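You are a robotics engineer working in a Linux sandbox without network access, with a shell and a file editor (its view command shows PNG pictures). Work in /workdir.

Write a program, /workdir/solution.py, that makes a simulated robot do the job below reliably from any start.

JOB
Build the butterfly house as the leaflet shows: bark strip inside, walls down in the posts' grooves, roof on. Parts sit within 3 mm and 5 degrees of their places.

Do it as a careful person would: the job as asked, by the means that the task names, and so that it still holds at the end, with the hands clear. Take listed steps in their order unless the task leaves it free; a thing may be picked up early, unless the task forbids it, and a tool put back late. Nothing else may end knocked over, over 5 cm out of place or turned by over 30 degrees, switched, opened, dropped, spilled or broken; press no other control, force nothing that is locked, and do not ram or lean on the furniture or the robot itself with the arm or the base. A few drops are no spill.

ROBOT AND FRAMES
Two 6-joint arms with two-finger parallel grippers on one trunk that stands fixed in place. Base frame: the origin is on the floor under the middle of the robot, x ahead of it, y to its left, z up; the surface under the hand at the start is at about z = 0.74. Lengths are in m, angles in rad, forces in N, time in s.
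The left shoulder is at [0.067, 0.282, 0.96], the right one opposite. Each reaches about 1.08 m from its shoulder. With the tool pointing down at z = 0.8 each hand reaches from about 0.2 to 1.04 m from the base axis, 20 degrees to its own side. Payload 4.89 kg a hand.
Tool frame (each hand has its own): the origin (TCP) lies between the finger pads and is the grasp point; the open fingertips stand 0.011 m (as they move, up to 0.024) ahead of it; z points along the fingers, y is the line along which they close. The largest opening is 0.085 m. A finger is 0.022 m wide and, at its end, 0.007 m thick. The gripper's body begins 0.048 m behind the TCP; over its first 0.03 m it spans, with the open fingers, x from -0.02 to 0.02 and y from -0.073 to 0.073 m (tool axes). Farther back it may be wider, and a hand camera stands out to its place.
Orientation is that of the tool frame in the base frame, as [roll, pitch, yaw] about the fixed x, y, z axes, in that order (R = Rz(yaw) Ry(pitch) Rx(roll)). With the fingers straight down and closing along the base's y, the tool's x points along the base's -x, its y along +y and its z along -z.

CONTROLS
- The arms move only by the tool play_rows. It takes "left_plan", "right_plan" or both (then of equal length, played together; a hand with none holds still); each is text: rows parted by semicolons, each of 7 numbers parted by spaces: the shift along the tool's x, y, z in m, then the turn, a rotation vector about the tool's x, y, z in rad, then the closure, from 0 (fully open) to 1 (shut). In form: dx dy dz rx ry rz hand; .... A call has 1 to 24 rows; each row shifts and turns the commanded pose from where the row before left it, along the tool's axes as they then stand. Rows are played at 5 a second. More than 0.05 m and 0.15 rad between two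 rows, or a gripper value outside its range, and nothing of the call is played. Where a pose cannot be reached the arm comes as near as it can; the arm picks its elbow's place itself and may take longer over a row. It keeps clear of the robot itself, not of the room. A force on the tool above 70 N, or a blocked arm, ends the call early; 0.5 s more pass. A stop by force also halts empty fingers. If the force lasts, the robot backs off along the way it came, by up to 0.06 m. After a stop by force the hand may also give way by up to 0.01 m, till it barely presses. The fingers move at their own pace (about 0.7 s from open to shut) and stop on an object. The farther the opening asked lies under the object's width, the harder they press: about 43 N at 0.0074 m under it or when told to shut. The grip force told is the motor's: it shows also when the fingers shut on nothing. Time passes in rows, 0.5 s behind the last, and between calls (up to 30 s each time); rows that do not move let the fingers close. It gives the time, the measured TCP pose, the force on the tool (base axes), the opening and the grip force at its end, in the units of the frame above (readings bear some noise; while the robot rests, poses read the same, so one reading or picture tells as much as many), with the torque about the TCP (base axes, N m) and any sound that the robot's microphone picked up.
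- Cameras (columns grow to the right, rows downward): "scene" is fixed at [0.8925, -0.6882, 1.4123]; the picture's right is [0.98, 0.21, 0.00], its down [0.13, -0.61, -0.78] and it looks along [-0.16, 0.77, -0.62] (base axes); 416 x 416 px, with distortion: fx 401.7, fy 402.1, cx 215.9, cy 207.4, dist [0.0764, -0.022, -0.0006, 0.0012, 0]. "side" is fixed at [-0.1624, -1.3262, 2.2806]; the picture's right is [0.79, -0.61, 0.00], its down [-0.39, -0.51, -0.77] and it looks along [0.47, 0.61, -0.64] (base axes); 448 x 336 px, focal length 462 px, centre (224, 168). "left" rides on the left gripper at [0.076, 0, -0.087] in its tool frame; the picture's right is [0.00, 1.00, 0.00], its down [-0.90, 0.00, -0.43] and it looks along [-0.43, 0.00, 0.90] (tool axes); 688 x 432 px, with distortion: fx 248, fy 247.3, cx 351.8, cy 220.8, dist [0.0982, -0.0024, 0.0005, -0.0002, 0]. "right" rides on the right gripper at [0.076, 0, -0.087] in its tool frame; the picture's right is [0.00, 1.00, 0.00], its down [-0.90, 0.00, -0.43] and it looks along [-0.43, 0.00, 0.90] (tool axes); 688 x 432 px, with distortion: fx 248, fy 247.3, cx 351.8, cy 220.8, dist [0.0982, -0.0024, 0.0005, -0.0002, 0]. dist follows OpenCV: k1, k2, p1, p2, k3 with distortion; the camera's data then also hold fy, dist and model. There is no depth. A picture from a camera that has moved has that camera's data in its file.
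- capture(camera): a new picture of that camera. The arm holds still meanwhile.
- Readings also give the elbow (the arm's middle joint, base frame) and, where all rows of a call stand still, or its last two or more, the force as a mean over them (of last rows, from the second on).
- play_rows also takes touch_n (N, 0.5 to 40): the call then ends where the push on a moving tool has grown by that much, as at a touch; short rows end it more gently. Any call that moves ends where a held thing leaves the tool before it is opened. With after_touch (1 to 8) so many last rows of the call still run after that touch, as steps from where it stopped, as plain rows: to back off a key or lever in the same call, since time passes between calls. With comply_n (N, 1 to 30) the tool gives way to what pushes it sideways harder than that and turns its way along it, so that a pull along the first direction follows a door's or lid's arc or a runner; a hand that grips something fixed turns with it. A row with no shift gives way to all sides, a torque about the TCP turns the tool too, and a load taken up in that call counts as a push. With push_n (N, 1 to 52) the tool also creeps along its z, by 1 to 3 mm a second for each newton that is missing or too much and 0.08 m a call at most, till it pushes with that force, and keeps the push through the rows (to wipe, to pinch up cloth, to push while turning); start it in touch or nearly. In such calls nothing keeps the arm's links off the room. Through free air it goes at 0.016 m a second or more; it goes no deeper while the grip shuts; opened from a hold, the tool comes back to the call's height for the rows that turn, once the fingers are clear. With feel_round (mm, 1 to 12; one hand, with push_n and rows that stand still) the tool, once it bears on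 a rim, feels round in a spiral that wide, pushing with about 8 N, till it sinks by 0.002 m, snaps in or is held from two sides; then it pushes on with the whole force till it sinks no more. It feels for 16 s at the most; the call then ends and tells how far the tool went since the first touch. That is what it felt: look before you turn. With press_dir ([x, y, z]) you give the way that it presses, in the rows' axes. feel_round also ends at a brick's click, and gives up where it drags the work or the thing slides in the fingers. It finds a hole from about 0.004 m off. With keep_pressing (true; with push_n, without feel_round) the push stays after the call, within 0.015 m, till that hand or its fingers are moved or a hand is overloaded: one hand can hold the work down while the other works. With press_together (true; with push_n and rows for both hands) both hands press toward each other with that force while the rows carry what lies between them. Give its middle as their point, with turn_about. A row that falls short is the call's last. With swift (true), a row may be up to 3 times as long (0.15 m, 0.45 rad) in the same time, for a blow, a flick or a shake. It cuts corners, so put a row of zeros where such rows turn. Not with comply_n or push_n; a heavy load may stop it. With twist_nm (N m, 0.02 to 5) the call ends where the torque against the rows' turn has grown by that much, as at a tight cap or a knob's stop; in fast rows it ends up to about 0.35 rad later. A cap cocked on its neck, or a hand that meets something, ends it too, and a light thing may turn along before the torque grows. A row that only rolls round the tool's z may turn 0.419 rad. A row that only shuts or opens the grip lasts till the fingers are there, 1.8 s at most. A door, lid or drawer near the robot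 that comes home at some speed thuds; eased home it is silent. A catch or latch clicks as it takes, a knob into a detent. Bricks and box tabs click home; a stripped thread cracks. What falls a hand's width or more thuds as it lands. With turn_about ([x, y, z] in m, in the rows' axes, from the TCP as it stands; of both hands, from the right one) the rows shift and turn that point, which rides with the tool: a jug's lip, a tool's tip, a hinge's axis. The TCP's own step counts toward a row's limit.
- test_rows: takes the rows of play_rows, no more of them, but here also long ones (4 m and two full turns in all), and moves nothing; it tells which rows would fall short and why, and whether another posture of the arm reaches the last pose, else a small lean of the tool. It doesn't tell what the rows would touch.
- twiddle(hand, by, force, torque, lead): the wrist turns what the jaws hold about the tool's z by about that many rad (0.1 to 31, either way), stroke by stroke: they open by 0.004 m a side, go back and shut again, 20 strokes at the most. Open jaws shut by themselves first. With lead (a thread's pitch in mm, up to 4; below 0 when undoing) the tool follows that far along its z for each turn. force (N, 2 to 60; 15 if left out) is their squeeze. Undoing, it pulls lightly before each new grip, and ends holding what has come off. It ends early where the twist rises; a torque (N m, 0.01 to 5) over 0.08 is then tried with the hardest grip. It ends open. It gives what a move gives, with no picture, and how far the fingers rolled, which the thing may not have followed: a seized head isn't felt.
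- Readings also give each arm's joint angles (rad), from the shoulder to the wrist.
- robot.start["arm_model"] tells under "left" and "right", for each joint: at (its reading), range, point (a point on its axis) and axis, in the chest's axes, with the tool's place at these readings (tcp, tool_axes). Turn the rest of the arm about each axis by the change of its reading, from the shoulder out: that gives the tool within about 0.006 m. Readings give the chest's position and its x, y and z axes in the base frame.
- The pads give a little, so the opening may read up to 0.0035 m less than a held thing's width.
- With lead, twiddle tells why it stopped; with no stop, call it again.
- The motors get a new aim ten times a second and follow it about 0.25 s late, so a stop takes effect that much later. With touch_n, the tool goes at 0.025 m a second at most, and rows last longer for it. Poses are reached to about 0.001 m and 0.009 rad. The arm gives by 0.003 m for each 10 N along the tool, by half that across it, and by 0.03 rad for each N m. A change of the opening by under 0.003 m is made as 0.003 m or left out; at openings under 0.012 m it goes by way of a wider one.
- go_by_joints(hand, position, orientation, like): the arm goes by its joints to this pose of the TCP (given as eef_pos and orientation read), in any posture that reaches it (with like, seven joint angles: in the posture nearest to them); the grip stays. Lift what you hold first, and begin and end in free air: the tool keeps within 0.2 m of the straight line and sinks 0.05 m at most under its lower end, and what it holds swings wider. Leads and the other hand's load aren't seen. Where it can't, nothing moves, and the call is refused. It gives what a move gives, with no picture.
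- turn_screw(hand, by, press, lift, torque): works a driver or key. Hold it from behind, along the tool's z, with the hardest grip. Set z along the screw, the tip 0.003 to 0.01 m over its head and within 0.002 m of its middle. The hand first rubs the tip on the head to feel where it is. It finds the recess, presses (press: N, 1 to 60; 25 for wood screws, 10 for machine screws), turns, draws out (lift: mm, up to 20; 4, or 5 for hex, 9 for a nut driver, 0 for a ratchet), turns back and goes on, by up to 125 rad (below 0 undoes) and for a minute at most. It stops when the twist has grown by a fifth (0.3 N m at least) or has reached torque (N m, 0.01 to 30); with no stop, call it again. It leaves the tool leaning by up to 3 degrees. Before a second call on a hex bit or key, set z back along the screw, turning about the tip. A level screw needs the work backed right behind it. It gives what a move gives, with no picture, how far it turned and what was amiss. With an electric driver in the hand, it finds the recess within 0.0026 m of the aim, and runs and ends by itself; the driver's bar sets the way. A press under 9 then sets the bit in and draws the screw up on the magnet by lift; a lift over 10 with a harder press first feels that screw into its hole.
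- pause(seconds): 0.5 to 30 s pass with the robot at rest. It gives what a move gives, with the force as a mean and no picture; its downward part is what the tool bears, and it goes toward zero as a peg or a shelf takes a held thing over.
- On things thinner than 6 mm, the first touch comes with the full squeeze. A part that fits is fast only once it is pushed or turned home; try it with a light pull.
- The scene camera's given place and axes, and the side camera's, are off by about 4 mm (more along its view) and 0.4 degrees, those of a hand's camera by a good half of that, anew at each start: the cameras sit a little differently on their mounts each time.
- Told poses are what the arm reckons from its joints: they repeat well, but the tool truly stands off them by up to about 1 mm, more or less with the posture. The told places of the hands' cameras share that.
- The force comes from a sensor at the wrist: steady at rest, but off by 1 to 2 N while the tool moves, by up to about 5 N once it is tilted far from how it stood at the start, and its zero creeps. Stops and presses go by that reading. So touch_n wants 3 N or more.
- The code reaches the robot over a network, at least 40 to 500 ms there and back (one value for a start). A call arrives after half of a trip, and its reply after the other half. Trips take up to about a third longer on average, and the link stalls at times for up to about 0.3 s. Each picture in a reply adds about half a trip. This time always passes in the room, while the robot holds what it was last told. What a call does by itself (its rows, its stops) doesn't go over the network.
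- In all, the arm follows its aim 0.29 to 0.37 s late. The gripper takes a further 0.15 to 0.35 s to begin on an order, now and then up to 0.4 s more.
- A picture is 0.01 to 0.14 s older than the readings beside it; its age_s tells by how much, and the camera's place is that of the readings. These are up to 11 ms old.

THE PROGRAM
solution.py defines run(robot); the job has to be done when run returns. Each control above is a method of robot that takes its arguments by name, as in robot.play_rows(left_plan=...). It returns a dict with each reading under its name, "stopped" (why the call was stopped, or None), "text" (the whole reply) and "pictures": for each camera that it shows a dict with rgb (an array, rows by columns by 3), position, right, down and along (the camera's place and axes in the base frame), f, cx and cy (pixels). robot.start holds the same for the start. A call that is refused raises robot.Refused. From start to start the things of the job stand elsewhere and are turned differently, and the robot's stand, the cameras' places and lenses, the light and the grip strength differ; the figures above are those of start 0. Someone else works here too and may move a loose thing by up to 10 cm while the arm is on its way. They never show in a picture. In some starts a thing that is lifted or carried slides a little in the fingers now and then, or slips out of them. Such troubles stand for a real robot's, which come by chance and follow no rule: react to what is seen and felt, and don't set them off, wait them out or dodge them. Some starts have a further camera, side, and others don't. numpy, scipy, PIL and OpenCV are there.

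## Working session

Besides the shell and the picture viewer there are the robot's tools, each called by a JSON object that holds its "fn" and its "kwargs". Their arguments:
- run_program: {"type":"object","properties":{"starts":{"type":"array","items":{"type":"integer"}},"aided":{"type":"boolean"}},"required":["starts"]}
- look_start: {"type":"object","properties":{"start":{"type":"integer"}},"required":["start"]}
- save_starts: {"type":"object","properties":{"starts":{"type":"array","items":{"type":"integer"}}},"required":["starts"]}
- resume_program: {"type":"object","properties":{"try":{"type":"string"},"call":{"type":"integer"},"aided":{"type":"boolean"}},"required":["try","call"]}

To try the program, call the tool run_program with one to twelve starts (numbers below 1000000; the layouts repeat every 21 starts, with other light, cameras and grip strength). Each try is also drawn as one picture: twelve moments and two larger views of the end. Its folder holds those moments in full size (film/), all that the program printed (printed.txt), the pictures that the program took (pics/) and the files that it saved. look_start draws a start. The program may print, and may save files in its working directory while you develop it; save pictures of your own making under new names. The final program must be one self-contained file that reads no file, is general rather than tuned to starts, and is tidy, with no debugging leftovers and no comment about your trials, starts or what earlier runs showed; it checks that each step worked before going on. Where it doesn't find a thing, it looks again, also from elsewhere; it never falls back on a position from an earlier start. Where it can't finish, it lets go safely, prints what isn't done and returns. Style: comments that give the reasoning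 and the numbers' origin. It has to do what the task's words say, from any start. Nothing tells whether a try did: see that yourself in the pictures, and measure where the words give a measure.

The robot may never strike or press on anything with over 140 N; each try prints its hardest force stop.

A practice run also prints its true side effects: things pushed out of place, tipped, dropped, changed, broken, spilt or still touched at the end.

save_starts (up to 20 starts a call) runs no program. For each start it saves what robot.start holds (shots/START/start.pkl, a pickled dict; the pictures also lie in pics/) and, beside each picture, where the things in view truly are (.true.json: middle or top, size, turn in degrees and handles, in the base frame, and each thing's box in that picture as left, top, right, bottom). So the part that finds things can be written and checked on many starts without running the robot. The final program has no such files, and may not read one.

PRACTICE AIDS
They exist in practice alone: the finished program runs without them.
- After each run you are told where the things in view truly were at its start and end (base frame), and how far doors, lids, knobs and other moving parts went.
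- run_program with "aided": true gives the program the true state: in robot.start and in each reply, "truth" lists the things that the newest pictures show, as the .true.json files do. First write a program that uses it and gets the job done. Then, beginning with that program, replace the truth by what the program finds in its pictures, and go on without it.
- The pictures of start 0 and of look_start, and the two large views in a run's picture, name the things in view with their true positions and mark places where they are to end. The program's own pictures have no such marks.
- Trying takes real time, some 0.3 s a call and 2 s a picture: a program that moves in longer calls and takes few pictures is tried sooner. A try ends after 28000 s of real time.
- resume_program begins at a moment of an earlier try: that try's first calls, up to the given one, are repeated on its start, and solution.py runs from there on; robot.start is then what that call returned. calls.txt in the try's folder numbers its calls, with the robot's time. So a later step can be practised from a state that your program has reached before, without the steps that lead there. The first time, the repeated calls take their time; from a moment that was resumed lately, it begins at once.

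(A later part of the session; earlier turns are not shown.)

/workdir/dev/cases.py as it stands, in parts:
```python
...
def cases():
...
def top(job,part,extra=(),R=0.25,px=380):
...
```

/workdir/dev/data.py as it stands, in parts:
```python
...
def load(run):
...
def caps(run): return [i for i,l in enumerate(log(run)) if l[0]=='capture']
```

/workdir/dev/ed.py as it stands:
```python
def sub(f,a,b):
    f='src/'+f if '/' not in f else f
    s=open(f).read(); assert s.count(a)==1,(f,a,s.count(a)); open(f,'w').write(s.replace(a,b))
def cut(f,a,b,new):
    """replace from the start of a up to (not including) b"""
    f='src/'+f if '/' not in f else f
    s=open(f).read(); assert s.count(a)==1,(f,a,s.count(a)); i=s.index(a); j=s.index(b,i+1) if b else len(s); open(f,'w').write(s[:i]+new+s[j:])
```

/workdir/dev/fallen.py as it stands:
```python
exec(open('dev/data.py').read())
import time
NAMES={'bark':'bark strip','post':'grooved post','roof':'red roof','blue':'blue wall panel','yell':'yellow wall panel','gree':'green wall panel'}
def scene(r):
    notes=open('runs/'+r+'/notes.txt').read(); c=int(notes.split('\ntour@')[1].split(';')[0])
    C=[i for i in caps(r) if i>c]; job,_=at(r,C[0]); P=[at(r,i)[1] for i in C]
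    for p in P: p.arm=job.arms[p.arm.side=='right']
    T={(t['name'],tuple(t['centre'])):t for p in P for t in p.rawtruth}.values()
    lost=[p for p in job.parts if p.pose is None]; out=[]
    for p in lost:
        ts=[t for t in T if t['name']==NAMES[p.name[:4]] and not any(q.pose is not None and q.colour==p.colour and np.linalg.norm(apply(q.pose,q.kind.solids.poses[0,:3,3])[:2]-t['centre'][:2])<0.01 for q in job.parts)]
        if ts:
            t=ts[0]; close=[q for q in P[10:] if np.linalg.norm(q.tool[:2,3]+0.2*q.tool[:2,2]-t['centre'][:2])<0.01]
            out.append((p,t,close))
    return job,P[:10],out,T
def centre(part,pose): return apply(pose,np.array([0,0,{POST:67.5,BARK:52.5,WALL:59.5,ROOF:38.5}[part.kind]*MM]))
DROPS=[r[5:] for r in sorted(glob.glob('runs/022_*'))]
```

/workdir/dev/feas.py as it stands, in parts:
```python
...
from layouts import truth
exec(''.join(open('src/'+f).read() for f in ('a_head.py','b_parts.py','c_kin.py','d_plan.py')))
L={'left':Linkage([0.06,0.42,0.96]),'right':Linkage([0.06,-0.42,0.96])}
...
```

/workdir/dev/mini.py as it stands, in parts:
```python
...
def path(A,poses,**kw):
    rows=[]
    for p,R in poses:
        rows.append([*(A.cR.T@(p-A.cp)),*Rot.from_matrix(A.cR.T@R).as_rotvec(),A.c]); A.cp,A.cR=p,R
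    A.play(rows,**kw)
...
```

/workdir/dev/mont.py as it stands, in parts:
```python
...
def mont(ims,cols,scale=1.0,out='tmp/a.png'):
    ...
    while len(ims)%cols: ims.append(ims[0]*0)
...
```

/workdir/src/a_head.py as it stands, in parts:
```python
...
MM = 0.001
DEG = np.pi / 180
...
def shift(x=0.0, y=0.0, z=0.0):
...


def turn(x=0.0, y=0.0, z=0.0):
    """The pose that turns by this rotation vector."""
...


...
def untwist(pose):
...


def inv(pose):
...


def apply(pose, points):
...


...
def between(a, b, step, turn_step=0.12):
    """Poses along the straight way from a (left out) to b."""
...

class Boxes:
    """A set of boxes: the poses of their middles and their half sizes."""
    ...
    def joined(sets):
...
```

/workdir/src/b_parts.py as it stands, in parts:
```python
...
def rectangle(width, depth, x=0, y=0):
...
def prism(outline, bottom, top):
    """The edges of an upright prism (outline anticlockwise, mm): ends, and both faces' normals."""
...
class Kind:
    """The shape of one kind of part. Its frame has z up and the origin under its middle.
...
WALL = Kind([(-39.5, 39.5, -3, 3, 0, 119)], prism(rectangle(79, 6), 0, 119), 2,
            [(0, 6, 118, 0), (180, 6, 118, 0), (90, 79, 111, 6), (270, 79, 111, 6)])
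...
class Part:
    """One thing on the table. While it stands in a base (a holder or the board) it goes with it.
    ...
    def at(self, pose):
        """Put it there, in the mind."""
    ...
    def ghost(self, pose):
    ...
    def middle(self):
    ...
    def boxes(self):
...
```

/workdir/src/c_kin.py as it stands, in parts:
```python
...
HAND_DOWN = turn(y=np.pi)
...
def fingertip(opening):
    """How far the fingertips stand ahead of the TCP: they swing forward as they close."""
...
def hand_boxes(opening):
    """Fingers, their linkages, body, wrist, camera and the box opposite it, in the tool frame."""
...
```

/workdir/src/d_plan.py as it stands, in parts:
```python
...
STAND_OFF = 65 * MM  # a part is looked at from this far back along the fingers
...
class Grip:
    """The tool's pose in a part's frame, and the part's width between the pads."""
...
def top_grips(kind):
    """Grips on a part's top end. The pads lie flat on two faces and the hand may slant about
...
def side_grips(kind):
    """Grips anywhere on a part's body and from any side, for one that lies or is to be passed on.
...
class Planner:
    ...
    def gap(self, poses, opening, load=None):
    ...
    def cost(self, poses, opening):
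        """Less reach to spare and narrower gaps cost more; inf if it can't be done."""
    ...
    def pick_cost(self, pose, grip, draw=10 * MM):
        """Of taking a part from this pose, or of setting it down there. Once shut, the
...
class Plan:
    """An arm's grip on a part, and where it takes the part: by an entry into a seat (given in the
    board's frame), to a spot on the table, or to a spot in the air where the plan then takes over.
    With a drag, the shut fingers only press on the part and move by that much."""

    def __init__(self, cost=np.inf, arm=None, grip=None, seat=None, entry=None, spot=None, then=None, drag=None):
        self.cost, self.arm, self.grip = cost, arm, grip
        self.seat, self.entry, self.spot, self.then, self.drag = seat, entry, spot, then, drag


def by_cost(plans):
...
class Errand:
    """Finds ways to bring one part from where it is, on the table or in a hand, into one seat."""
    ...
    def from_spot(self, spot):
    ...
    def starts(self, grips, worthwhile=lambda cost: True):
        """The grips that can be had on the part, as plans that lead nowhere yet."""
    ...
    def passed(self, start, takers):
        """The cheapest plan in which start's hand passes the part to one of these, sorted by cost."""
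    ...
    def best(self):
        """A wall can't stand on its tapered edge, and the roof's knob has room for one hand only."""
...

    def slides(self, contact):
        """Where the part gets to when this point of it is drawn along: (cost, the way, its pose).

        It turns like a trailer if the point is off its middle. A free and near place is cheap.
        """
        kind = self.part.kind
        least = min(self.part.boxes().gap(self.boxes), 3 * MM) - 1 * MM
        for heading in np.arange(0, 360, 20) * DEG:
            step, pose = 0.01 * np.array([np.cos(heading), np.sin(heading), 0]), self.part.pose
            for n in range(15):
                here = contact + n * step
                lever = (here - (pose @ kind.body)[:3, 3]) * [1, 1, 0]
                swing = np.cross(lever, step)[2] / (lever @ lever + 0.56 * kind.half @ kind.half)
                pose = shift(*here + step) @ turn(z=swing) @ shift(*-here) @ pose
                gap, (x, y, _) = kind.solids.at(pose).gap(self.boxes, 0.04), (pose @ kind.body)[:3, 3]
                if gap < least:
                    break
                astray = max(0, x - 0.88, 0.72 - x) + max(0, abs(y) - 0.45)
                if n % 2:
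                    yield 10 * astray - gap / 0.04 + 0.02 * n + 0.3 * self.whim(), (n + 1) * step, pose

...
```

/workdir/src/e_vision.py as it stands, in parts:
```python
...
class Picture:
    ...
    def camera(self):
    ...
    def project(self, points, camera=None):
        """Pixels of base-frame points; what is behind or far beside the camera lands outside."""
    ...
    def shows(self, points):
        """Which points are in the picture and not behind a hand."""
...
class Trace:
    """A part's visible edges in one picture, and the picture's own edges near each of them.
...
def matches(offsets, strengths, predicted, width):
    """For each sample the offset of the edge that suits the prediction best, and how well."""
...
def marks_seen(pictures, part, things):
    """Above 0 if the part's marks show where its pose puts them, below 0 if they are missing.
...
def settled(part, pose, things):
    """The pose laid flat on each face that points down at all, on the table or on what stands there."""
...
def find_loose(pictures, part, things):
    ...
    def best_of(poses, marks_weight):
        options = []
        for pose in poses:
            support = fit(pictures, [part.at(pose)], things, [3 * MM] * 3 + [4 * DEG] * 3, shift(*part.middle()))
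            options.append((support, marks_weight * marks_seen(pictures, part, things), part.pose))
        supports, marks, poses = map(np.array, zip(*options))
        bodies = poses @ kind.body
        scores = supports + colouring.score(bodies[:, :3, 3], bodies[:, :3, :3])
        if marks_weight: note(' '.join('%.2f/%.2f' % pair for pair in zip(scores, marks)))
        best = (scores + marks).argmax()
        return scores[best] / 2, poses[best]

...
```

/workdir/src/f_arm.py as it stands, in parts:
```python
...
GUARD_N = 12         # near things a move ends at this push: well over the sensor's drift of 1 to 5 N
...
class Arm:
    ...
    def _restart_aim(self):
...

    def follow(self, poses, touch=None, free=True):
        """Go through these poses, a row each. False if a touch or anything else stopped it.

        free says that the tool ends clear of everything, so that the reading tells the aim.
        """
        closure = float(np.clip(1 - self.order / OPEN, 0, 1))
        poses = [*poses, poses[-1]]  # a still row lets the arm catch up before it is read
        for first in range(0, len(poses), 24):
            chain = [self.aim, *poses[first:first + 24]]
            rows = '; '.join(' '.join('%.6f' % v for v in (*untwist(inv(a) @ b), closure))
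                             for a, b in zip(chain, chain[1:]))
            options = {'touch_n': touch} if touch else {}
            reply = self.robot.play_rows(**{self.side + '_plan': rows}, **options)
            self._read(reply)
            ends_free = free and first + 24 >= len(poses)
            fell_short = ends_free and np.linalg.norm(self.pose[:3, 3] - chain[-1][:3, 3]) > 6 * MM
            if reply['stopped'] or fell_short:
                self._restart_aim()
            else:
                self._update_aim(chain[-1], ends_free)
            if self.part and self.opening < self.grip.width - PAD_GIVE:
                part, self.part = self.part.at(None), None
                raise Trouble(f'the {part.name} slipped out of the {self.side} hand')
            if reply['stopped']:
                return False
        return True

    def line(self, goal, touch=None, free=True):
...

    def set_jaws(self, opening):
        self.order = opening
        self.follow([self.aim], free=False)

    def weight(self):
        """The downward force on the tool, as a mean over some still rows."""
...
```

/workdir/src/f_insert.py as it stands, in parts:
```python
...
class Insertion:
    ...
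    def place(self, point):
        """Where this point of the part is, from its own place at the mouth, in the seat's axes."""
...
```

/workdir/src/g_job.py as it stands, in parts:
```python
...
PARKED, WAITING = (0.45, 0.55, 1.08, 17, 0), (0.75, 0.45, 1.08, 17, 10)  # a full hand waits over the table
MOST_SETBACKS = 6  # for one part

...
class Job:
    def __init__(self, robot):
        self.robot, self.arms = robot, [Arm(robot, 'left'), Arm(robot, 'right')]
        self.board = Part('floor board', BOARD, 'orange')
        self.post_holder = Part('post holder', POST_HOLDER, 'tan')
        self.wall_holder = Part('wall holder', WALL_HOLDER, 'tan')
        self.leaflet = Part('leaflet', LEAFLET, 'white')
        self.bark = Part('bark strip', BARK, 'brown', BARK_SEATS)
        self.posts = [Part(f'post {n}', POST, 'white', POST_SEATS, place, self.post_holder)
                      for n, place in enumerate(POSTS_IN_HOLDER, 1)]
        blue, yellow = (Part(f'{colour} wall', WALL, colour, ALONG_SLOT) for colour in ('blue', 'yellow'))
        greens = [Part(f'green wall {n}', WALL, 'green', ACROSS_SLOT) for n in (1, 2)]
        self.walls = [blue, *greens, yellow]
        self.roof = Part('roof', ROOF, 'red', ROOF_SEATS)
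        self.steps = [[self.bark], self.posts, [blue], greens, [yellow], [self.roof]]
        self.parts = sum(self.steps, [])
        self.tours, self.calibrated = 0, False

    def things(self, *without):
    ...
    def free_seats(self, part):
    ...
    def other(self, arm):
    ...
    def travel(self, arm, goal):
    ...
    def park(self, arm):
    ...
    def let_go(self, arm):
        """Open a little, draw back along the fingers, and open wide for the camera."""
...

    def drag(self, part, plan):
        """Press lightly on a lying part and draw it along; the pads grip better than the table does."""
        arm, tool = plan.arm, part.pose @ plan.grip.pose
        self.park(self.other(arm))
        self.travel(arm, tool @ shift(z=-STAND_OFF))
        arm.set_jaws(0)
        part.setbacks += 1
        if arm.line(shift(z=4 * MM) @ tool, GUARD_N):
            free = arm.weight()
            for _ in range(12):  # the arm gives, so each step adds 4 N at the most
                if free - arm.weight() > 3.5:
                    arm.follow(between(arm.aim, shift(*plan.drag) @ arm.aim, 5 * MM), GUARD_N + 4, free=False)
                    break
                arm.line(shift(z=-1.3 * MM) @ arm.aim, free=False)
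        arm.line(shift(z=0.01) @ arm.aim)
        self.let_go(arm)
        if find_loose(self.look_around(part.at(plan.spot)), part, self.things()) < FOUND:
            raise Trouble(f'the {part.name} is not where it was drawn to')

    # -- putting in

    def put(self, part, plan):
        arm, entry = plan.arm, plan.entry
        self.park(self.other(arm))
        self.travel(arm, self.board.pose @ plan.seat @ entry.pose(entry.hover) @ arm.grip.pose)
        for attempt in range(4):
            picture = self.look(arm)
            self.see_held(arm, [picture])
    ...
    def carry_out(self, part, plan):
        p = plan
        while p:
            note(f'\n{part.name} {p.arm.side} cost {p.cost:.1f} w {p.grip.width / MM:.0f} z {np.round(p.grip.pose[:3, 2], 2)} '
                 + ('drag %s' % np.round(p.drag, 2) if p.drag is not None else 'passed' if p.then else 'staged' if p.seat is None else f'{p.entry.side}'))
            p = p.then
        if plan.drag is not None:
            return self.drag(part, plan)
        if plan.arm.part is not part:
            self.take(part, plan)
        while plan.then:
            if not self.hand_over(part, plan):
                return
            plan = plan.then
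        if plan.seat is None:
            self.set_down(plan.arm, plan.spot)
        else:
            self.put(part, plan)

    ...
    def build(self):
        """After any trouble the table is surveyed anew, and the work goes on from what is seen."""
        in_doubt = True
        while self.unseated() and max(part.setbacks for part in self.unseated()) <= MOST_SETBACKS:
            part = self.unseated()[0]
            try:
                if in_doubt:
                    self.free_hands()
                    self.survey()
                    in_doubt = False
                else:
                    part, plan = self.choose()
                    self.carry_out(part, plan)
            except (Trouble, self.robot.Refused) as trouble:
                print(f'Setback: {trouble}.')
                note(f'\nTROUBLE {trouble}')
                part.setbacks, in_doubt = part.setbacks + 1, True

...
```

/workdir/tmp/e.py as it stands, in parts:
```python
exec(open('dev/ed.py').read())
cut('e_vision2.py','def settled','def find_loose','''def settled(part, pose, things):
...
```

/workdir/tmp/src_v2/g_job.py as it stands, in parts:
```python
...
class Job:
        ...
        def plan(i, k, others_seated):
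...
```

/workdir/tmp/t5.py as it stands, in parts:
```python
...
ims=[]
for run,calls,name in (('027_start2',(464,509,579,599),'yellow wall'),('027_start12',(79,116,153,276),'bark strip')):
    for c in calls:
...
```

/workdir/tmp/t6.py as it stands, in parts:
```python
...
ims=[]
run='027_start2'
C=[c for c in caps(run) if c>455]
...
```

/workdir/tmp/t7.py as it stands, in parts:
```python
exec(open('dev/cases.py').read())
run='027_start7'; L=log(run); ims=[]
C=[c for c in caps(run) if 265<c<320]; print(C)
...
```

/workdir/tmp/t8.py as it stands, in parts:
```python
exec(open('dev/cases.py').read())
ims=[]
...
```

View /workdir/tmp/m.png

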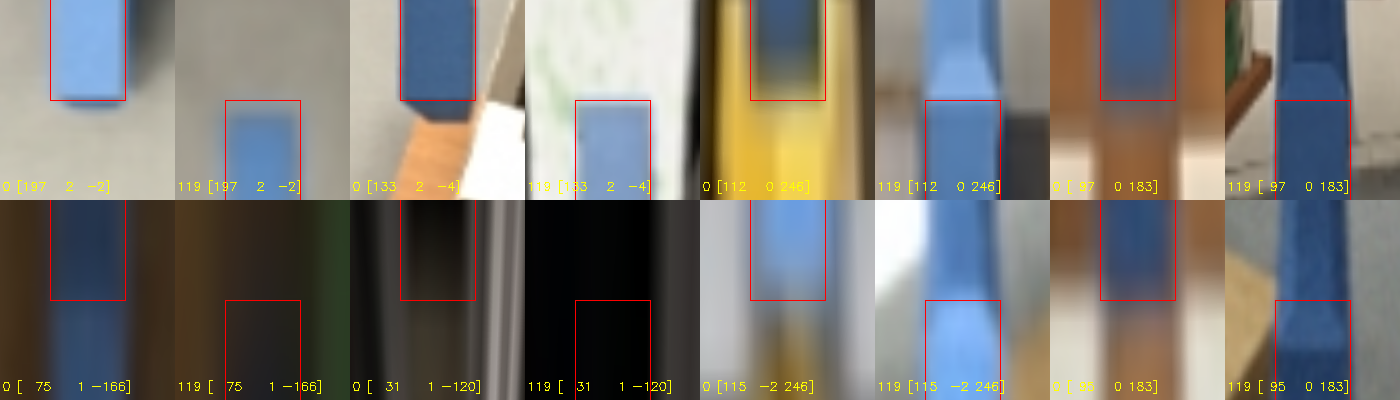

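```bash
cd /workdir && cat > tmp/t9.py <<'E'
exec(open('dev/cases.py').read())
import re
ims=[]
for run in ('028_start36','028_start38','028_start41','028_start43','028_start45','028_start47','027_start14','027_start7'):
    n=open('runs/%s/notes.txt'%run).read()
    c0=int(re.findall(r'\nblue wall \w+ cost [^\n@]*@(\d+)',n)[-1 if run!='027_start7' else 2])
    for k in ((0,1) if '028' in run else (2,3)):
        c=[c for c in caps(run) if c>c0][k]
        job,p=at(run,c,after=True); part=job.walls[0]; eye=apply(inv(part.pose),p.camera[:3,3]); s=np.sign(eye[0])
        px=p.project(apply(part.pose,np.array([[39.5*s,0,119]])*MM))[0].astype(int)
        im=cv2.resize(p.raw[px[1]-17:px[1]+17,px[0]-15:px[0]+15,::-1],None,fx=6,fy=6,interpolation=cv2.INTER_CUBIC).astype(float)
        im=np.clip(im/im[102,90].mean()*110,0,255).astype(np.uint8)
        cv2.putText(im,'%s %s'%(run[9:],np.round(eye*1000).astype(int)),(2,190),0,0.4,(0,255,255),1); ims.append(im)
mont(ims,8,1.0,out='tmp/m.png')
E
python tmp/t9.py && echo ok
```

```text
ok
```

View /workdir/tmp/m.png

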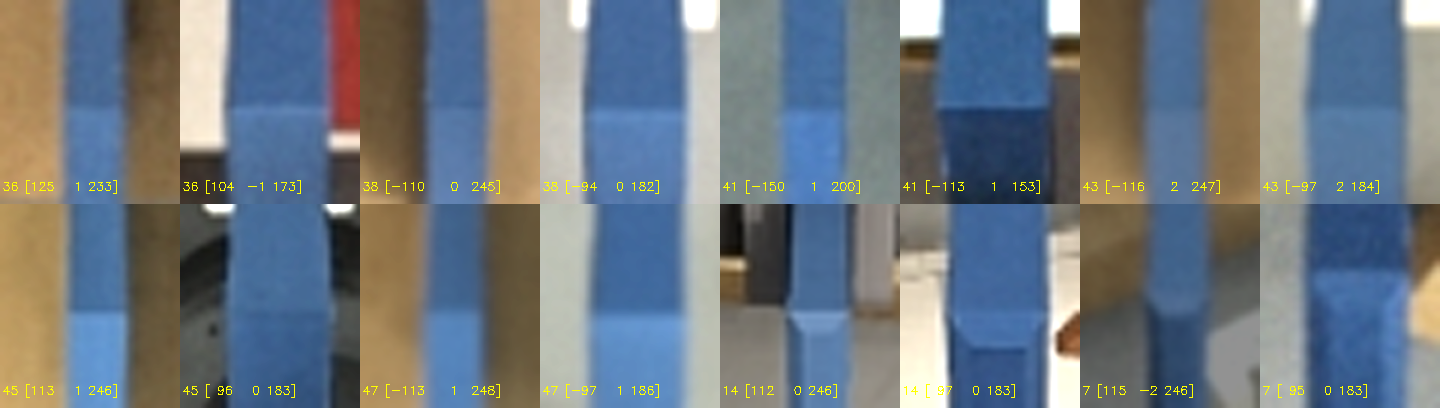

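```bash
cd /workdir && cat > tmp/t10.py <<'E'
exec(open('dev/cases.py').read())
FOOT=Kind([(-39.5,39.5,-3,3,0,119)],[e for lo,hi in ((-0.4,4),(4,9)) for e in prism(rectangle(79,6),lo,hi)[2::3]],2)
def bend(p,part,things):
    t=Trace(p,Part('',FOOT,part.colour,place=part.pose),Boxes.joined([x.boxes() for x in things if x is not part]),3)
    off,w=matches(t.offsets,t.strengths,np.zeros(len(t.points)),2.0)
    loc=apply(inv(part.pose),t.points)/MM; out=[]
    for x,y in rectangle(2,2):
        m=(loc[:,0]*x>0)&(loc[:,1]*y>0)&t.outline&(w>0.3); a,b=m&(loc[:,2]<3),m&(loc[:,2]>4)
        if a.any() and b.any():
            sc=np.linalg.norm(t.slope[m][0])*MM
            out.append(((off[b].mean()-off[a].mean())/sc,sc))
    return out
data=[]
for r,job,part in cases():
    if part.kind is not WALL: continue
    R=[d for d in DROPS if d.endswith('start'+r)][0]; c0=int(open('runs/'+R+'/notes.txt').read().split('\ntour@')[1].split(';')[0])
    close=[at(R,i)[1] for i in caps(R) if i>c0]
    close=sorted([p for p in close if p.shows(part.middle()[None])[0]],key=lambda p:np.linalg.norm(p.camera[:3,3]-part.middle()))[:4]
    pose=part.pose; res=[]
    for flip in (np.eye(4),WALL.upside_down):
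        part.pose=pose@flip; res.append(np.array([o for p in close for o in bend(p,part,job.things())]).reshape(-1,2))
    print(r,part.name[:6],np.round(pose[2,:3],1),' | '.join(' '.join('%.1f'%v for v in a[:,0]) for a in res),' px/mm %.1f'%np.r_[res[0],res[1],[[0,0]]][:,1].max())
E
python tmp/t10.py
```

```text
0 blue w [-0. -0. -1.] 0.1 0.2 -0.1 0.1 0.2 -0.4 |   px/mm 1.8
0 green  [ 1.  -0.  -0.3] -0.2 0.1 -0.1 0.7 0.6 0.2 1.7 0.3 | -0.7 0.0 0.3 -0.3 0.6 -0.5 0.3  px/mm 1.4
11 blue w [ 1.  0. -0.] -1.2 0.1 -0.1 0.2 -0.2 -0.0 1.3 -0.5 | 0.0 0.5 -0.3 0.2 0.3 0.4 -0.0 0.5  px/mm 1.2
11 green  [-0.4  0.9 -0. ] -0.3 0.9 0.5 -0.0 2.4 -0.2 | -1.7 -0.0  px/mm 1.0
13 blue w [-1. -0. -0.] 0.3 0.1 0.1 -0.1 0.2 -0.2 0.4 -0.4 | -0.2 -0.2 0.0 -0.1 0.1 0.3 0.1 -0.0  px/mm 2.0
13 yellow [0. 1. 0.] -0.1 0.2 0.1 0.1 -0.0 -0.2 0.1 | -0.0 -0.1 0.1 0.1 0.0  px/mm 1.4
2 blue w [0.9 0.  0.3] 0.3 0.1 0.0 | 0.2 0.0 -0.1 0.0 0.1 0.1 0.2  px/mm 1.4
2 yellow [ 0.2 -0.9 -0.3] 0.5 0.1 0.0 0.1 -0.2 0.0 | 0.1 0.2 -0.1 0.3 0.1 0.0 -0.2  px/mm 2.0
5 green  [-0. -1. -0.] 0.5 0.5 0.2 0.3 0.5 0.2 0.8 -0.6 | 0.4 0.0 -0.1 0.3 -2.0 0.5  px/mm 1.0
5 yellow [ 0.3  1.  -0.1] 1.4 0.2 0.5 0.0 0.7 0.2 0.3 0.1 | 0.8 0.0 -0.0 0.1 0.1 0.3 0.2 -0.1  px/mm 1.1
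10 green  [0. 0. 1.] -0.5 0.6 0.2 0.3 | 0.3 -0.2 -0.7 0.6 -0.0 -0.3 -0.1  px/mm 1.5
10 yellow [ 0. -1.  0.] 0.2 0.5 0.1 -0.1 0.2 -0.3 | 0.6 -0.1 0.3 0.4 0.4 -0.4  px/mm 1.1
12 blue w [-0.2  0.9  0.3] -0.3 -0.0 0.1 -0.5 -0.4 0.2 -0.8 0.2 | 0.1 0.1 -0.1 -0.7 0.0 -0.3 0.3 -0.1  px/mm 1.8
12 yellow [-0. -1.  0.] 0.0 0.2 | 0.1 -0.2 -0.1 0.3  px/mm 1.7
14 green  [0. 1. 0.] 0.4 -0.1 0.2 |   px/mm 1.0
14 yellow [-0.1 -1.  -0.3] -0.2 0.4 0.1 1.0 -0.3 0.1 0.0 | 0.5 -0.9 0.3 -0.0 0.1 0.4 0.1  px/mm 1.4
19 blue w [ 0.1 -1.  -0.2] 0.2 -0.3 0.3 0.4 0.1 0.0 0.5 0.6 | 0.2 -0.0 0.2 -0.2 0.1 0.0 -0.0  px/mm 1.2
3 blue w [ 0.1 -0.  -1. ] 0.6 0.4 -0.2 |   px/mm 1.0
3 yellow [-1.  0.  0.] -0.3 0.1 0.1 0.1 -0.1 0.2 0.2 -0.2 | -0.1 0.1 0.0 1.2 0.4 0.0  px/mm 1.8
9 blue w [-1. -0.  0.] 0.0 0.0 -0.0 -0.3 0.1 0.1 0.4 0.1 | 0.6 0.0 0.3 -0.3 0.3 0.3 0.2  px/mm 1.3
9 green  [ 0. -1.  0.] 0.8 -1.3 -0.9 0.4 -0.2 -1.2 0.0 | 0.8 -0.9 0.3 -0.2 0.9 -0.6 0.2  px/mm 1.7
```

```bash
cd /workdir && cat > tmp/t11.py <<'E'
exec(open('tmp/t10.py').read().split('data=[]')[0])
import re
ims=[]
for run in [r[5:] for r in sorted(glob.glob('runs/02[4-8]_*'))]:
    n=open('runs/%s/notes.txt'%run).read()
    for name,w,c0 in dict.fromkeys(re.findall(r'\n(\w+ wall(?: \d)?) \w+ cost \S+ w (\d+) [^\n]*passed@(\d+)',n)):
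        for k,c in enumerate([c for c in caps(run) if c>int(c0)][:2]):
            job,p=at(run,c,after=True); part=[q for q in job.walls if q.name==name][0]
            if part.pose is None: continue
            pose=part.pose; res=[]; eye=apply(inv(pose),p.camera[:3,3])
            for flip in (np.eye(4),WALL.upside_down):
                part.pose=pose@flip; res.append(np.array(bend(p,part,job.things())).reshape(-1,2))
            print(run,name,w,c,np.round(eye*1000),' | '.join(' '.join('%.2f'%v for v in a[:,0]) for a in res),' px/mm %.1f'%np.r_[res[0],res[1],[[0,0]]][:,1].max())
            if k==1:
                for x in (-39.5,39.5):
                    px=p.project(apply(pose,np.array([[x,3*np.sign(eye[1]),0 if eye[2]<0.06 else 119]])*MM))[0].astype(int)
                    im=p.raw[max(px[1]-16,0):px[1]+16,max(px[0]-16,0):px[0]+16,::-1]
                    if im.size:
                        im=cv2.resize(im,(192,192),interpolation=cv2.INTER_CUBIC); cv2.putText(im,'%s %d z%d'%(run[9:],c,0 if eye[2]<0.06 else 119),(2,185),0,0.45,(0,255,255),1); ims.append(im)
mont(ims,8,out='tmp/m.png')
E
python tmp/t11.py
```

```text
024_start13 green wall 1 79 338 [  0. 162.  -1.] 0.12 -0.12 | 0.37 0.18  px/mm 1.8
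024_start13 green wall 1 79 345 [-0. 97. -1.] 0.07 -0.22 | 0.04 0.06  px/mm 3.3
027_start14 blue wall 6 302 [197.   2.  -2.] -0.01 0.17 | -0.07 0.36  px/mm 1.8
027_start14 blue wall 6 310 [133.   2.  -4.] 0.02 0.10 | -0.08 0.41  px/mm 2.9
027_start14 green wall 2 79 414 [   1. -101. -119.] 0.60 0.63 | 0.21  px/mm 1.7
027_start14 green wall 2 79 421 [  2. -42. -88.] -0.19 -0.13 | 0.66  px/mm 3.0
027_start14 green wall 2 6 414 [   1. -101. -119.] 0.60 0.63 | 0.21  px/mm 1.7
027_start14 green wall 2 6 421 [  2. -42. -88.] -0.19 -0.13 | 0.66  px/mm 3.0
027_start7 blue wall 6 279 [  75.    1. -166.] 0.05 0.04 |   px/mm 1.5
027_start7 blue wall 6 287 [  31.    1. -120.]  |   px/mm 0.0
027_start7 green wall 2 79 589 [  -1. -165.  140.] 0.18 0.00 | -0.25 -0.09  px/mm 1.7
027_start7 green wall 2 79 596 [  -1. -100.  139.] -0.10 -0.12 | 0.05 0.04  px/mm 2.9
```

View /workdir/tmp/m.png

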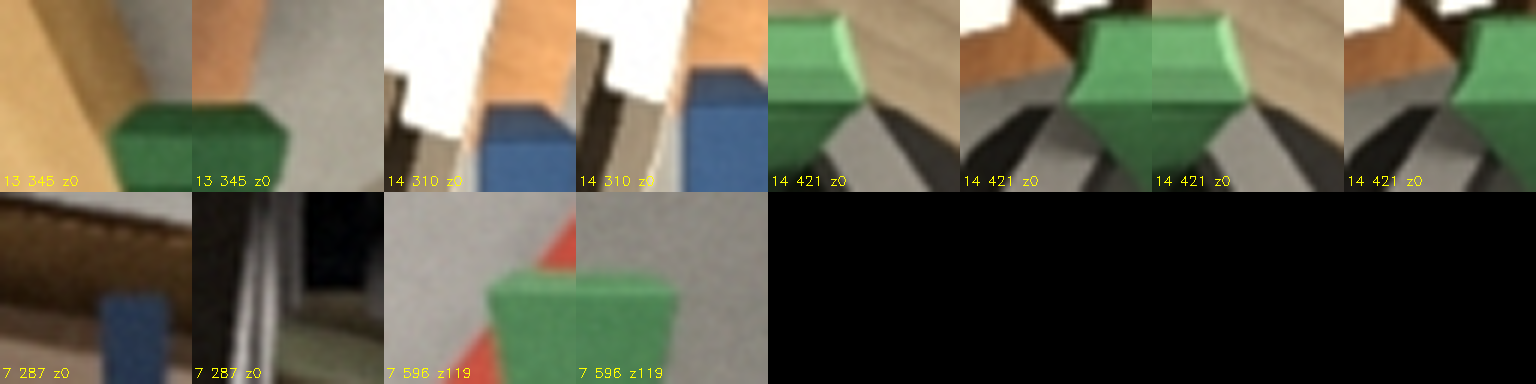

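```bash
cd /workdir && cp -r src tmp/src_v3 && python - <<'E'
exec(open('dev/ed.py').read())
cut('d_plan.py','    def slides(self, contact):',None,'''    def slides(self):
        """The free ways to slide and turn the part on the table, each as a chain of its poses.
        Those come first that end in an open place, well within reach, after a short way."""
        kind, ways = self.part.kind, []
        body = self.part.pose @ kind.body
        least = min(self.part.boxes().gap(self.boxes), 3 * MM) - 1 * MM
        for heading, length, spin in itertools.product(
                np.arange(0, 360, 20) * DEG, (0.02, 0.05, 0.08, 0.12, 0.16, 0.2), (0, 0.6, -0.6, 1.2, -1.2)):
            end = turn(z=spin) @ body
            end[:3, 3] = body[:3, 3] + length * turn(z=heading)[:3, 0]
            way = between(body, end, 0.012, 0.08) @ inv(kind.body)
            if kind.solids.at(way).gap(self.boxes) > least:
                x, y = end[:2, 3]
                astray = max(0, x - 0.88, 0.72 - x) + max(0, abs(y) - 0.45)
                room = kind.solids.at(way[-1]).gap(self.boxes, 0.04)
                ways.append((10 * astray - room / 0.04 + 2 * length + 0.3 * abs(spin) + 0.2 * self.whim(), way))
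        return [way for _, way in sorted(ways, key=lambda option: option[0])]

    def presses(self):
        """Plans that set the fingertips' lower edge on the part's low side, so that whatever it
        leans on bears little and isn't drawn along. Two tips set apart can also turn the part."""
        body, half = self.part.pose @ self.part.kind.body, self.part.kind.half
        up = np.abs(body[2, :3]).argmax()
        spans = [np.unique(np.array([-1, 0, 1]) * max(size - 12 * MM, 0)) for size in half]
        spans[up] = [half[up] * np.sign(body[2, up])]
        points = apply(body, np.array(list(itertools.product(*spans))))
        level = body[:3, np.abs(body[2, :3]).argmin()]
        for contact, apart, heading, slant, roll in itertools.product(
                points[points[:, 2] < points[:, 2].min() + 5 * MM], (0, 45 * MM), range(0, 360, 45), range(5, 56, 10), (1, -1)):
            frame = shift(*contact) @ turn(z=np.arctan2(level[1], level[0]) + heading * DEG)
            tips = apply(inv(body) @ frame, np.outer([1, -1], [0, apart / 2 + 4 * MM, 0]))
            if apart and (np.abs(tips) > half + 1 * MM).any():
                continue
            tool = (frame @ turn(y=-slant * DEG) @ turn(z=(1 - roll) * 90 * DEG)
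                    @ HAND_DOWN @ shift(-roll * 11 * MM, 0, -fingertip(apart)))
            grip = Grip(inv(self.part.pose) @ tool, apart, slant / 60 + 20 * np.linalg.norm(contact - body[:3, 3]))
            for arm, planner in self.planners.items():
                yield Plan(grip.cost + planner.pick_cost(self.part.pose, grip) + self.whim(), arm, grip)

    def dragged(self):
        """Draw a lying part that no grip gets at to where one does, or at least to a better place."""
        presses, sides = by_cost(self.presses())[:200], by_cost(side_grips(self.part.kind))[:300]
        plans = []
        for way in self.slides():
            turned = not np.allclose(way[-1, :3, :3], self.part.pose[:3, :3])
            press = next((press for press in presses if (press.grip.width or not turned) and np.isfinite(
                self.planners[press.arm].cost(way @ press.grip.pose, press.grip.width)
                + self.planners[press.arm].pick_cost(way[-1], press.grip))), None)
            if press:
                spot = min(settled(self.part, way[-1], self.things), key=lambda pose: self.part.ghost(pose).middle()[2])
                plans.append(Plan(press.cost, press.arm, press.grip, spot=spot, drag=way))
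                if any(self.from_spot(spot).starts(sides)):
                    return plans[-1]
            if len(plans) > 60:
                break
        return plans[0] if plans else Plan()
''')
sub('d_plan.py',"With a drag, the shut fingers only press on the part and move by that much.","With a drag, the fingertips only press on the part and lead it through those poses.")
sub('f_arm.py',"def follow(self, poses, touch=None, free=True):","def follow(self, poses, touch=None, free=True, **options):")
sub('f_arm.py',"""            options = {'touch_n': touch} if touch else {}
""","")
sub('f_arm.py',"""        poses = [*poses, poses[-1]]  # a still""","""        options.update({'touch_n': touch} if touch else {})
        poses = [*poses, poses[-1]]  # a still""")
sub('f_arm.py',"""    def set_jaws(self""","""    def wipe(self, poses, force):
        \"\"\"Go through these poses pressing down, after a second for the force to build up.\"\"\"
        push = max(1, force - self.weight())
        self.follow([self.aim] * 5 + poses, free=False, push_n=push, press_dir=(-self.aim[2, :3]).tolist())
        self._restart_aim()

    def set_jaws(self""")
cut('g_job.py','    def drag(self, part, plan):','    # -- putting in','''    def drag(self, part, plan):
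        """Press on a lying part and draw it along; the pads grip better than the table does."""
        arm, tool = plan.arm, shift(z=3 * MM) @ part.pose @ plan.grip.pose
        self.park(self.other(arm))
        self.travel(arm, tool @ shift(z=-STAND_OFF))
        arm.set_jaws(plan.grip.width)
        if arm.line(tool, GUARD_N):
            arm.wipe([pose @ inv(part.pose) @ arm.aim for pose in plan.drag], 6)
            part.taken_from = plan.spot
        arm.line(shift(z=0.01) @ arm.aim)
        self.let_go(arm)
        part.pose = None
        part.setbacks += 1

''')
sub('g_job.py',"""                    self.carry_out(part, plan)
""","""                    self.carry_out(part, plan)
                    in_doubt = part.pose is None
""")
sub('g_job.py',"'drag %s' % np.round(p.drag, 2)","'drag %s' % np.round(untwist(p.drag[-1] @ inv(part.pose))[5:].tolist() + (part.ghost(p.spot).middle()).tolist(), 3)")
sub('e_vision.py',"""            options.append((support, marks_weight * marks_seen(pictures, part, things), part.pose))""",
"""            upright = 0.5 * part.pose[2, 2]  # a fall seldom ends in a headstand
            options.append((support, marks_weight * (marks_seen(pictures, part, things) + upright), part.pose))""")
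E
cat > tmp/t4.py <<'E'
exec(open('dev/cases.py').read())
ims=[]
def allcases():
    for run,c,name in (('027_start2',464,'yellow wall'),('027_start12',79,'bark strip'),('027_start12',153,'bark strip'),('027_start12',276,'bark strip')):
        job,_=at(run,c,after=True); yield run[9:]+'/%d'%c,job,[p for p in job.parts if p.name==name][0]
    yield from cases()
n=0
for r,job,part in allcases():
    n+=1
    if n%2!=int(sys.argv[1]): continue
    e=Errand(job.arms,part,job.free_seats(part)[0],job.board,job.things())
    if not any(e.starts([*top_grips(part.kind),*side_grips(part.kind)])):
        t=time.time(); p=e.dragged(); ex=[]; t=time.time()-t
        if p.arm:
            ex=[part.ghost(p.spot).boxes(),hand_boxes(p.grip.width).at(part.pose@p.grip.pose)]
            print(r,part.name,p.arm.side,p.grip.width,part.ghost(p.spot).middle()-part.middle(),(part.pose@p.grip.pose)[:3,2],'%.1f'%e.from_spot(p.spot).best().cost,'%.0fs'%t)
        else: print(r,part.name,'none %.0fs'%t)
        im=top(job,part,ex,R=0.25,px=300); cv2.putText(im,'%s %s %s'%(r,part.name[:6],np.round(part.middle(),2)),(3,14),0,0.45,(0,255,255),1); ims.append(im)
pickle.dump(ims,open('tmp/ims%s.pkl'%sys.argv[1],'wb')); print(n,'cases')
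E
export OMP_NUM_THREADS=1; python tmp/t4.py 0 > tmp/o0 2>&1 & python tmp/t4.py 1 > tmp/o1 2>&1; wait; cat tmp/o0 tmp/o1; python -c "
import pickle,sys; sys.path.insert(0,'dev'); from mont import mont
mont(pickle.load(open('tmp/ims0.pkl','rb'))+pickle.load(open('tmp/ims1.pkl','rb')),5,out='tmp/m.png')"
```

```text
12/79 bark strip right 0.045 [-0.02  0.01  0.  ] [ 0.57 -0.01 -0.82] 4.3 1s
12/276 bark strip left 0 [-0.01  0.05  0.  ] [ 0.71 -0.01 -0.71] inf 1s
11 post 2 none 0s
11 green wall 1 right 0.045 [-0.09  0.08 -0.02] [ 0.01 -0.09 -1.  ] 5.6 1s
13 bark strip left 0 [-0.05  0.02 -0.  ] [ 0.03 -0.08 -1.  ] 4.3 1s
10 post 4 right 0.045 [-0.1  -0.17 -0.  ] [ 0.57 -0.05 -0.82] 3.8 1s
12 post 4 left 0.045 [-0.    0.02 -0.  ] [ 0.52 -0.24 -0.82] inf 1s
12 yellow wall right 0 [-0.16  0.   -0.02] [ 0.12  0.4  -0.91] 5.0 3s
14 green wall 1 right 0 [-0.19 -0.07 -0.02] [ 0.43  0.56 -0.71] 5.6 2s
52 cases
2/464 yellow wall right 0.045 [ 0.04 -0.07 -0.01] [ 0.12  0.23 -0.97] 5.0 1s
12/153 bark strip right 0.045 [ 0.02 -0.01  0.  ] [ 0.42  0.   -0.91] 5.9 3s
11 bark strip right 0 [-0.05  0.   -0.  ] [ 0.1   0.57 -0.82] inf 1s
2 bark strip right 0 [ 0.04 -0.03 -0.  ] [ 0.04 -0.08 -1.  ] 5.1 1s
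12 bark strip left 0.045 [-0.04  0.07 -0.  ] [ 0.45 -0.36 -0.82] inf 2s
14 post 4 left 0 [-0.05 -0.02 -0.  ] [ 0.7  -0.1  -0.71] inf 1s
52 cases
```

View /workdir/tmp/m.png

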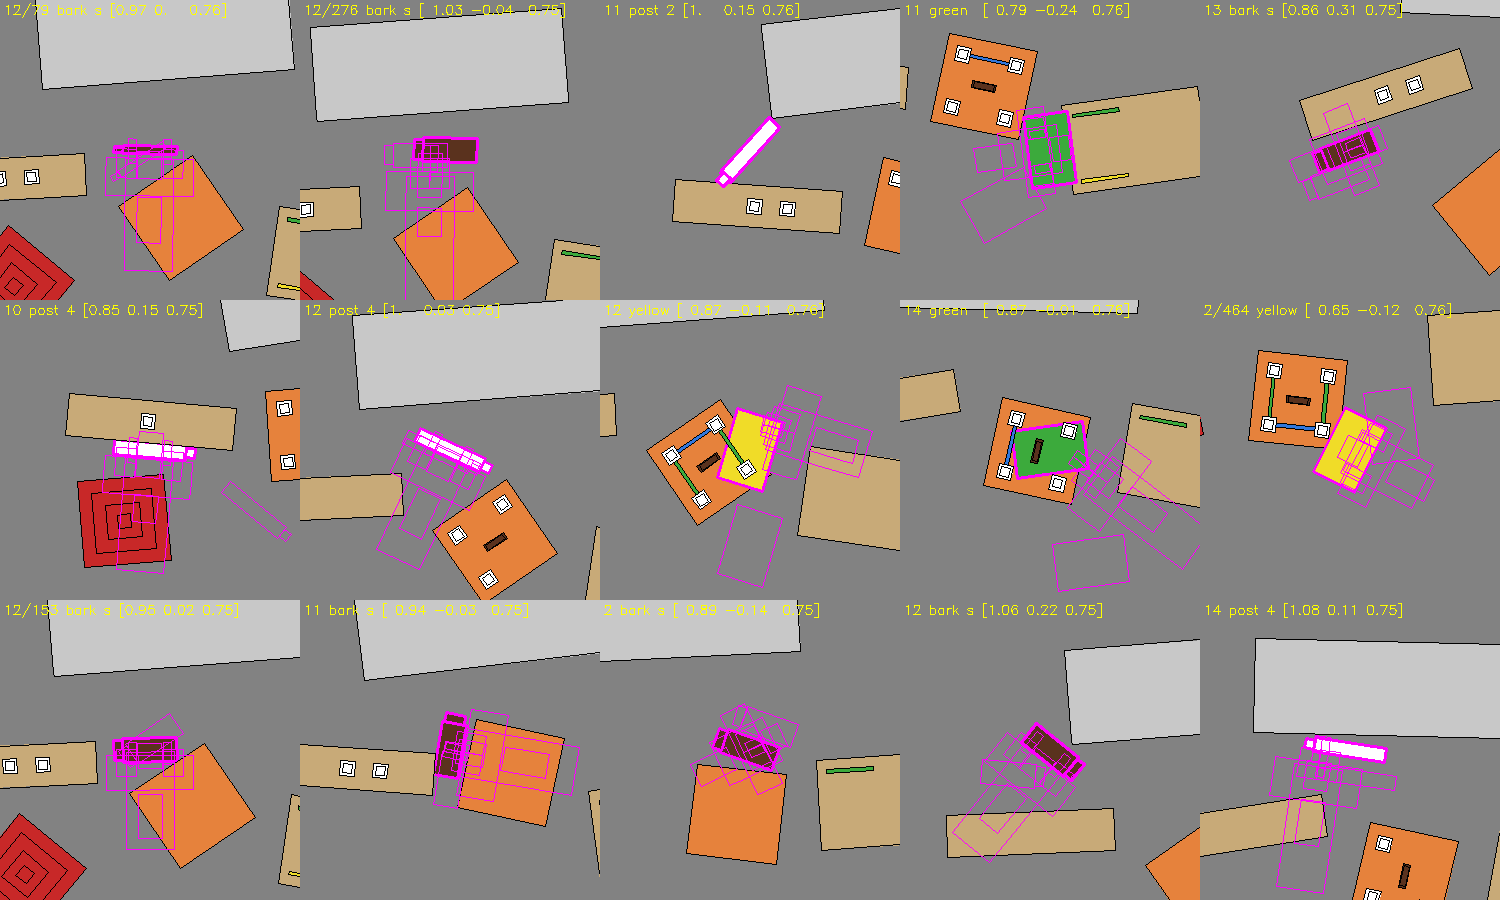

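```bash
cd /workdir && python - <<'E'
exec(open('dev/ed.py').read())
sub('d_plan.py',"""            if len(plans) > 60:
                break
""","")
s=open('tmp/t4.py').read()
s=s[:s.index("        t=time.time(); p=e.dragged()")]+'''        im=top(job,part,R=0.25,px=300); c0=part.pose; ex=[]; t=time.time(); txt=''
        for k in range(4):
            p=e.dragged()
            if not p.arm: txt+=' none'; break
            ex.append(part.ghost(p.spot).boxes()); txt+=' %s%d %s %d'%(p.arm.side[0],p.grip.width*1000,np.round((part.ghost(p.spot).middle()-part.middle())[:2]*1000),untwist(p.drag[-1]@inv(part.pose))[5]/DEG)
            part.pose=p.spot; part.setbacks+=1; e=Errand(job.arms,part,job.free_seats(part)[0],job.board,job.things())
            if any(e.starts([*top_grips(part.kind),*side_grips(part.kind)])): txt+=' OK'; break
        print(r,part.name,txt,'%.0fs'%(time.time()-t)); part.pose=c0
        if k or not p.arm:
            im=top(job,part,ex,R=0.25,px=380); cv2.putText(im,'%s %s %s'%(r,part.name[:6],np.round(part.middle(),2)),(3,14),0,0.45,(0,255,255),1); ims.append(im)
pickle.dump(ims,open('tmp/ims%s.pkl'%sys.argv[1],'wb'))
'''
open('tmp/t4.py','w').write(s)
E
cat > tmp/t4.sh <<'E'
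export OMP_NUM_THREADS=1; python tmp/t4.py 0 > tmp/o0 2>&1 & python tmp/t4.py 1 > tmp/o1 2>&1; wait; cat tmp/o0 tmp/o1; python -c "
import pickle,sys; sys.path.insert(0,'dev'); from mont import mont
mont(pickle.load(open('tmp/ims0.pkl','rb'))+pickle.load(open('tmp/ims1.pkl','rb')),4,out='tmp/m.png')"
E
bash tmp/t4.sh
```

```text
12/79 bark strip  r45 [-15.  13.] 34 OK 1s
12/276 bark strip  l0 [-9. 49.] 0 l0 [-19.   7.] 0 l45 [-15. -13.] 34 OK 6s
11 post 2  none 0s
11 green wall 1  r45 [-92.  77.] -68 OK 1s
13 bark strip  l0 [-47.  17.] 0 OK 1s
10 post 4  r45 [-100. -173.] -34 OK 1s
12 post 4  l45 [-3. 20.] 0 l0 [-3. 20.] 0 l45 [-50.   0.] -68 OK 4s
12 yellow wall  r0 [-160.    0.] 0 OK 3s
14 green wall 1  r0 [-188.  -68.] 0 OK 2s
2/464 yellow wall  r45 [ 40. -69.] 34 OK 2s
12/153 bark strip  r45 [19. -7.] 34 OK 3s
11 bark strip  r0 [-50.   0.] 0 r0 [-19.   7.] 0 r45 [-20.   0.] 0 OK 4s
2 bark strip  r0 [ 38. -32.] 0 OK 1s
12 bark strip  l45 [-40.  69.] 34 l45 [-35. 197.] 68 OK 4s
14 post 4  l0 [-47. -17.] 0 l0 [-25. -43.] 0 l0 [  3. -20.] 0 r0 [ -3. -20.] 0 5s
```

```bash
cd /workdir && python - <<'E'
exec(open('dev/ed.py').read())
sub('d_plan.py',"    def presses(self):\n        \"\"\"Plans that set the fingertips' lower edge on the part's low side, so that whatever it\n        leans on bears little and isn't drawn along. Two tips set apart can also turn the part.\"\"\"",
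"    def presses(self, rise):\n        \"\"\"Plans that set the fingertips' lower edge on the part's upper face, at most this far\n        over its lowest spot. Two tips set apart can also turn the part.\"\"\"")
sub('d_plan.py',"points[:, 2].min() + 5 * MM]","points[:, 2].min() + rise]")
sub('d_plan.py',"""        \"\"\"Draw a lying part that no grip gets at to where one does, or at least to a better place.\"\"\"
        presses, sides = by_cost(self.presses())[:200], by_cost(side_grips(self.part.kind))[:300]
        plans = []""","""        \"\"\"Draw a lying part that no grip gets at to where one does, or at least to a better place.

        It is pressed on its low side if may be, else what it leans on would be drawn along.
        \"\"\"
        presses = (by_cost(self.presses(5 * MM)) or by_cost(self.presses(np.inf)))[:200]
        plans, sides = [], by_cost(side_grips(self.part.kind))[:300]""")
sub('g_job.py',"MOST_SETBACKS = 6 ","MOST_SETBACKS = 12 ")
E
cat > tmp/one.py <<'E'
class _Done(Exception): pass
_p0,_b0=Job.put,Job.build
def _p1(self,part,plan):
    _p0(self,part,plan); raise _Done
def _b1(self):
    try: _b0(self)
    except _Done: pass
Job.put,Job.build=_p1,_b1
E
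bash tmp/t4.sh | grep "11 post"; sed -n 5,7p runs/027_start12/notes.txt | cut -c1-300; python dev/resume.py 027_start12 79 tmp/one.py
```

```text
11 post 2  l0 [ 28. 158.] 0 OK 1s
survey@42; floor b 0.75 [0.2 0.2 0.2 0.0 0.0 0.0]; wall ho 0.78 [-0.1 -0.3 0.3 0.0 0.0 0.0]; post ho 0.73 [0.3 -0.3 0.2 0.0 0.0 -0.1]; leafle 0.48; 
stray bark strip guesses 0@65; 1.39/0.12 1.09/0.02; loose 0.70 at [0.971 0.004 0.76 ] up [-0.02 -1.    0.  ]; 
bark strip left cost 0.6 w 0 z [0.82 0.5  0.28] drag [0.02 0.01 0.  ]@79; 1.42/0.15 1.25/-0.01; 
1927 solution.py
```

{"fn": "resume_program", "kwargs": {"try": "027_start12", "call": 79, "aided": true}}

```text
start 12: the program ran to its end; ended at 571 s after 113 calls; force stops 0; side effects: none; picture: runs/029_start12/film.png
truly, at the start (base frame, m): cedar floor board middle [0.858, -0.047, 0.75], turned -56.0 degrees; grooved post middle [0.919, 0.366, 0.822], turned 92.0 degrees; grooved post middle [0.922, 0.312, 0.822], turned -178.0 degrees; grooved post middle [0.924, 0.257, 0.822], turned 92.0 degrees; grooved post middle [0.926, 0.202, 0.822], turned 2.0 degrees; bark strip middle [1.016, 0.196, 0.792], turned 10.0 degrees; yellow wall panel middle [0.741, -0.247, 0.807], turned -98.0 degrees; green wall panel middle [0.723, -0.366, 0.807], turned -98.0 degrees; green wall panel middle [0.85, -0.263, 0.807], turned -98.0 degrees; blue wall panel middle [0.832, -0.382, 0.807], turned -98.0 degrees; red roof middle [0.744, 0.231, 0.778], turned -40.0 degrees; wall holder middle [0.786, -0.315, 0.755], turned -98.0 degrees
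truly, at the end (base frame, m): cedar floor board middle [0.855, -0.047, 0.75], turned -56.0 degrees; grooved post middle [0.919, 0.366, 0.822], turned 92.0 degrees; grooved post middle [0.922, 0.312, 0.822], turned -178.0 degrees; grooved post middle [0.924, 0.257, 0.822], turned 92.0 degrees; grooved post middle [0.926, 0.202, 0.822], turned 2.0 degrees; bark strip middle [0.855, -0.047, 0.797], turned -56.0 degrees; yellow wall panel middle [0.741, -0.247, 0.807], turned -98.0 degrees; green wall panel middle [0.723, -0.366, 0.807], turned -98.0 degrees; green wall panel middle [0.85, -0.263, 0.807], turned -98.0 degrees; blue wall panel middle [0.832, -0.382, 0.807], turned -98.0 degrees; red roof middle [0.744, 0.231, 0.778], turned -40.0 degrees
Not done, still to go in: post 1, post 2, post 3, post 4, blue wall, green wall 1, green wall 2, yellow wall, roof.
calls 114 pictures 29 cpu 19
```

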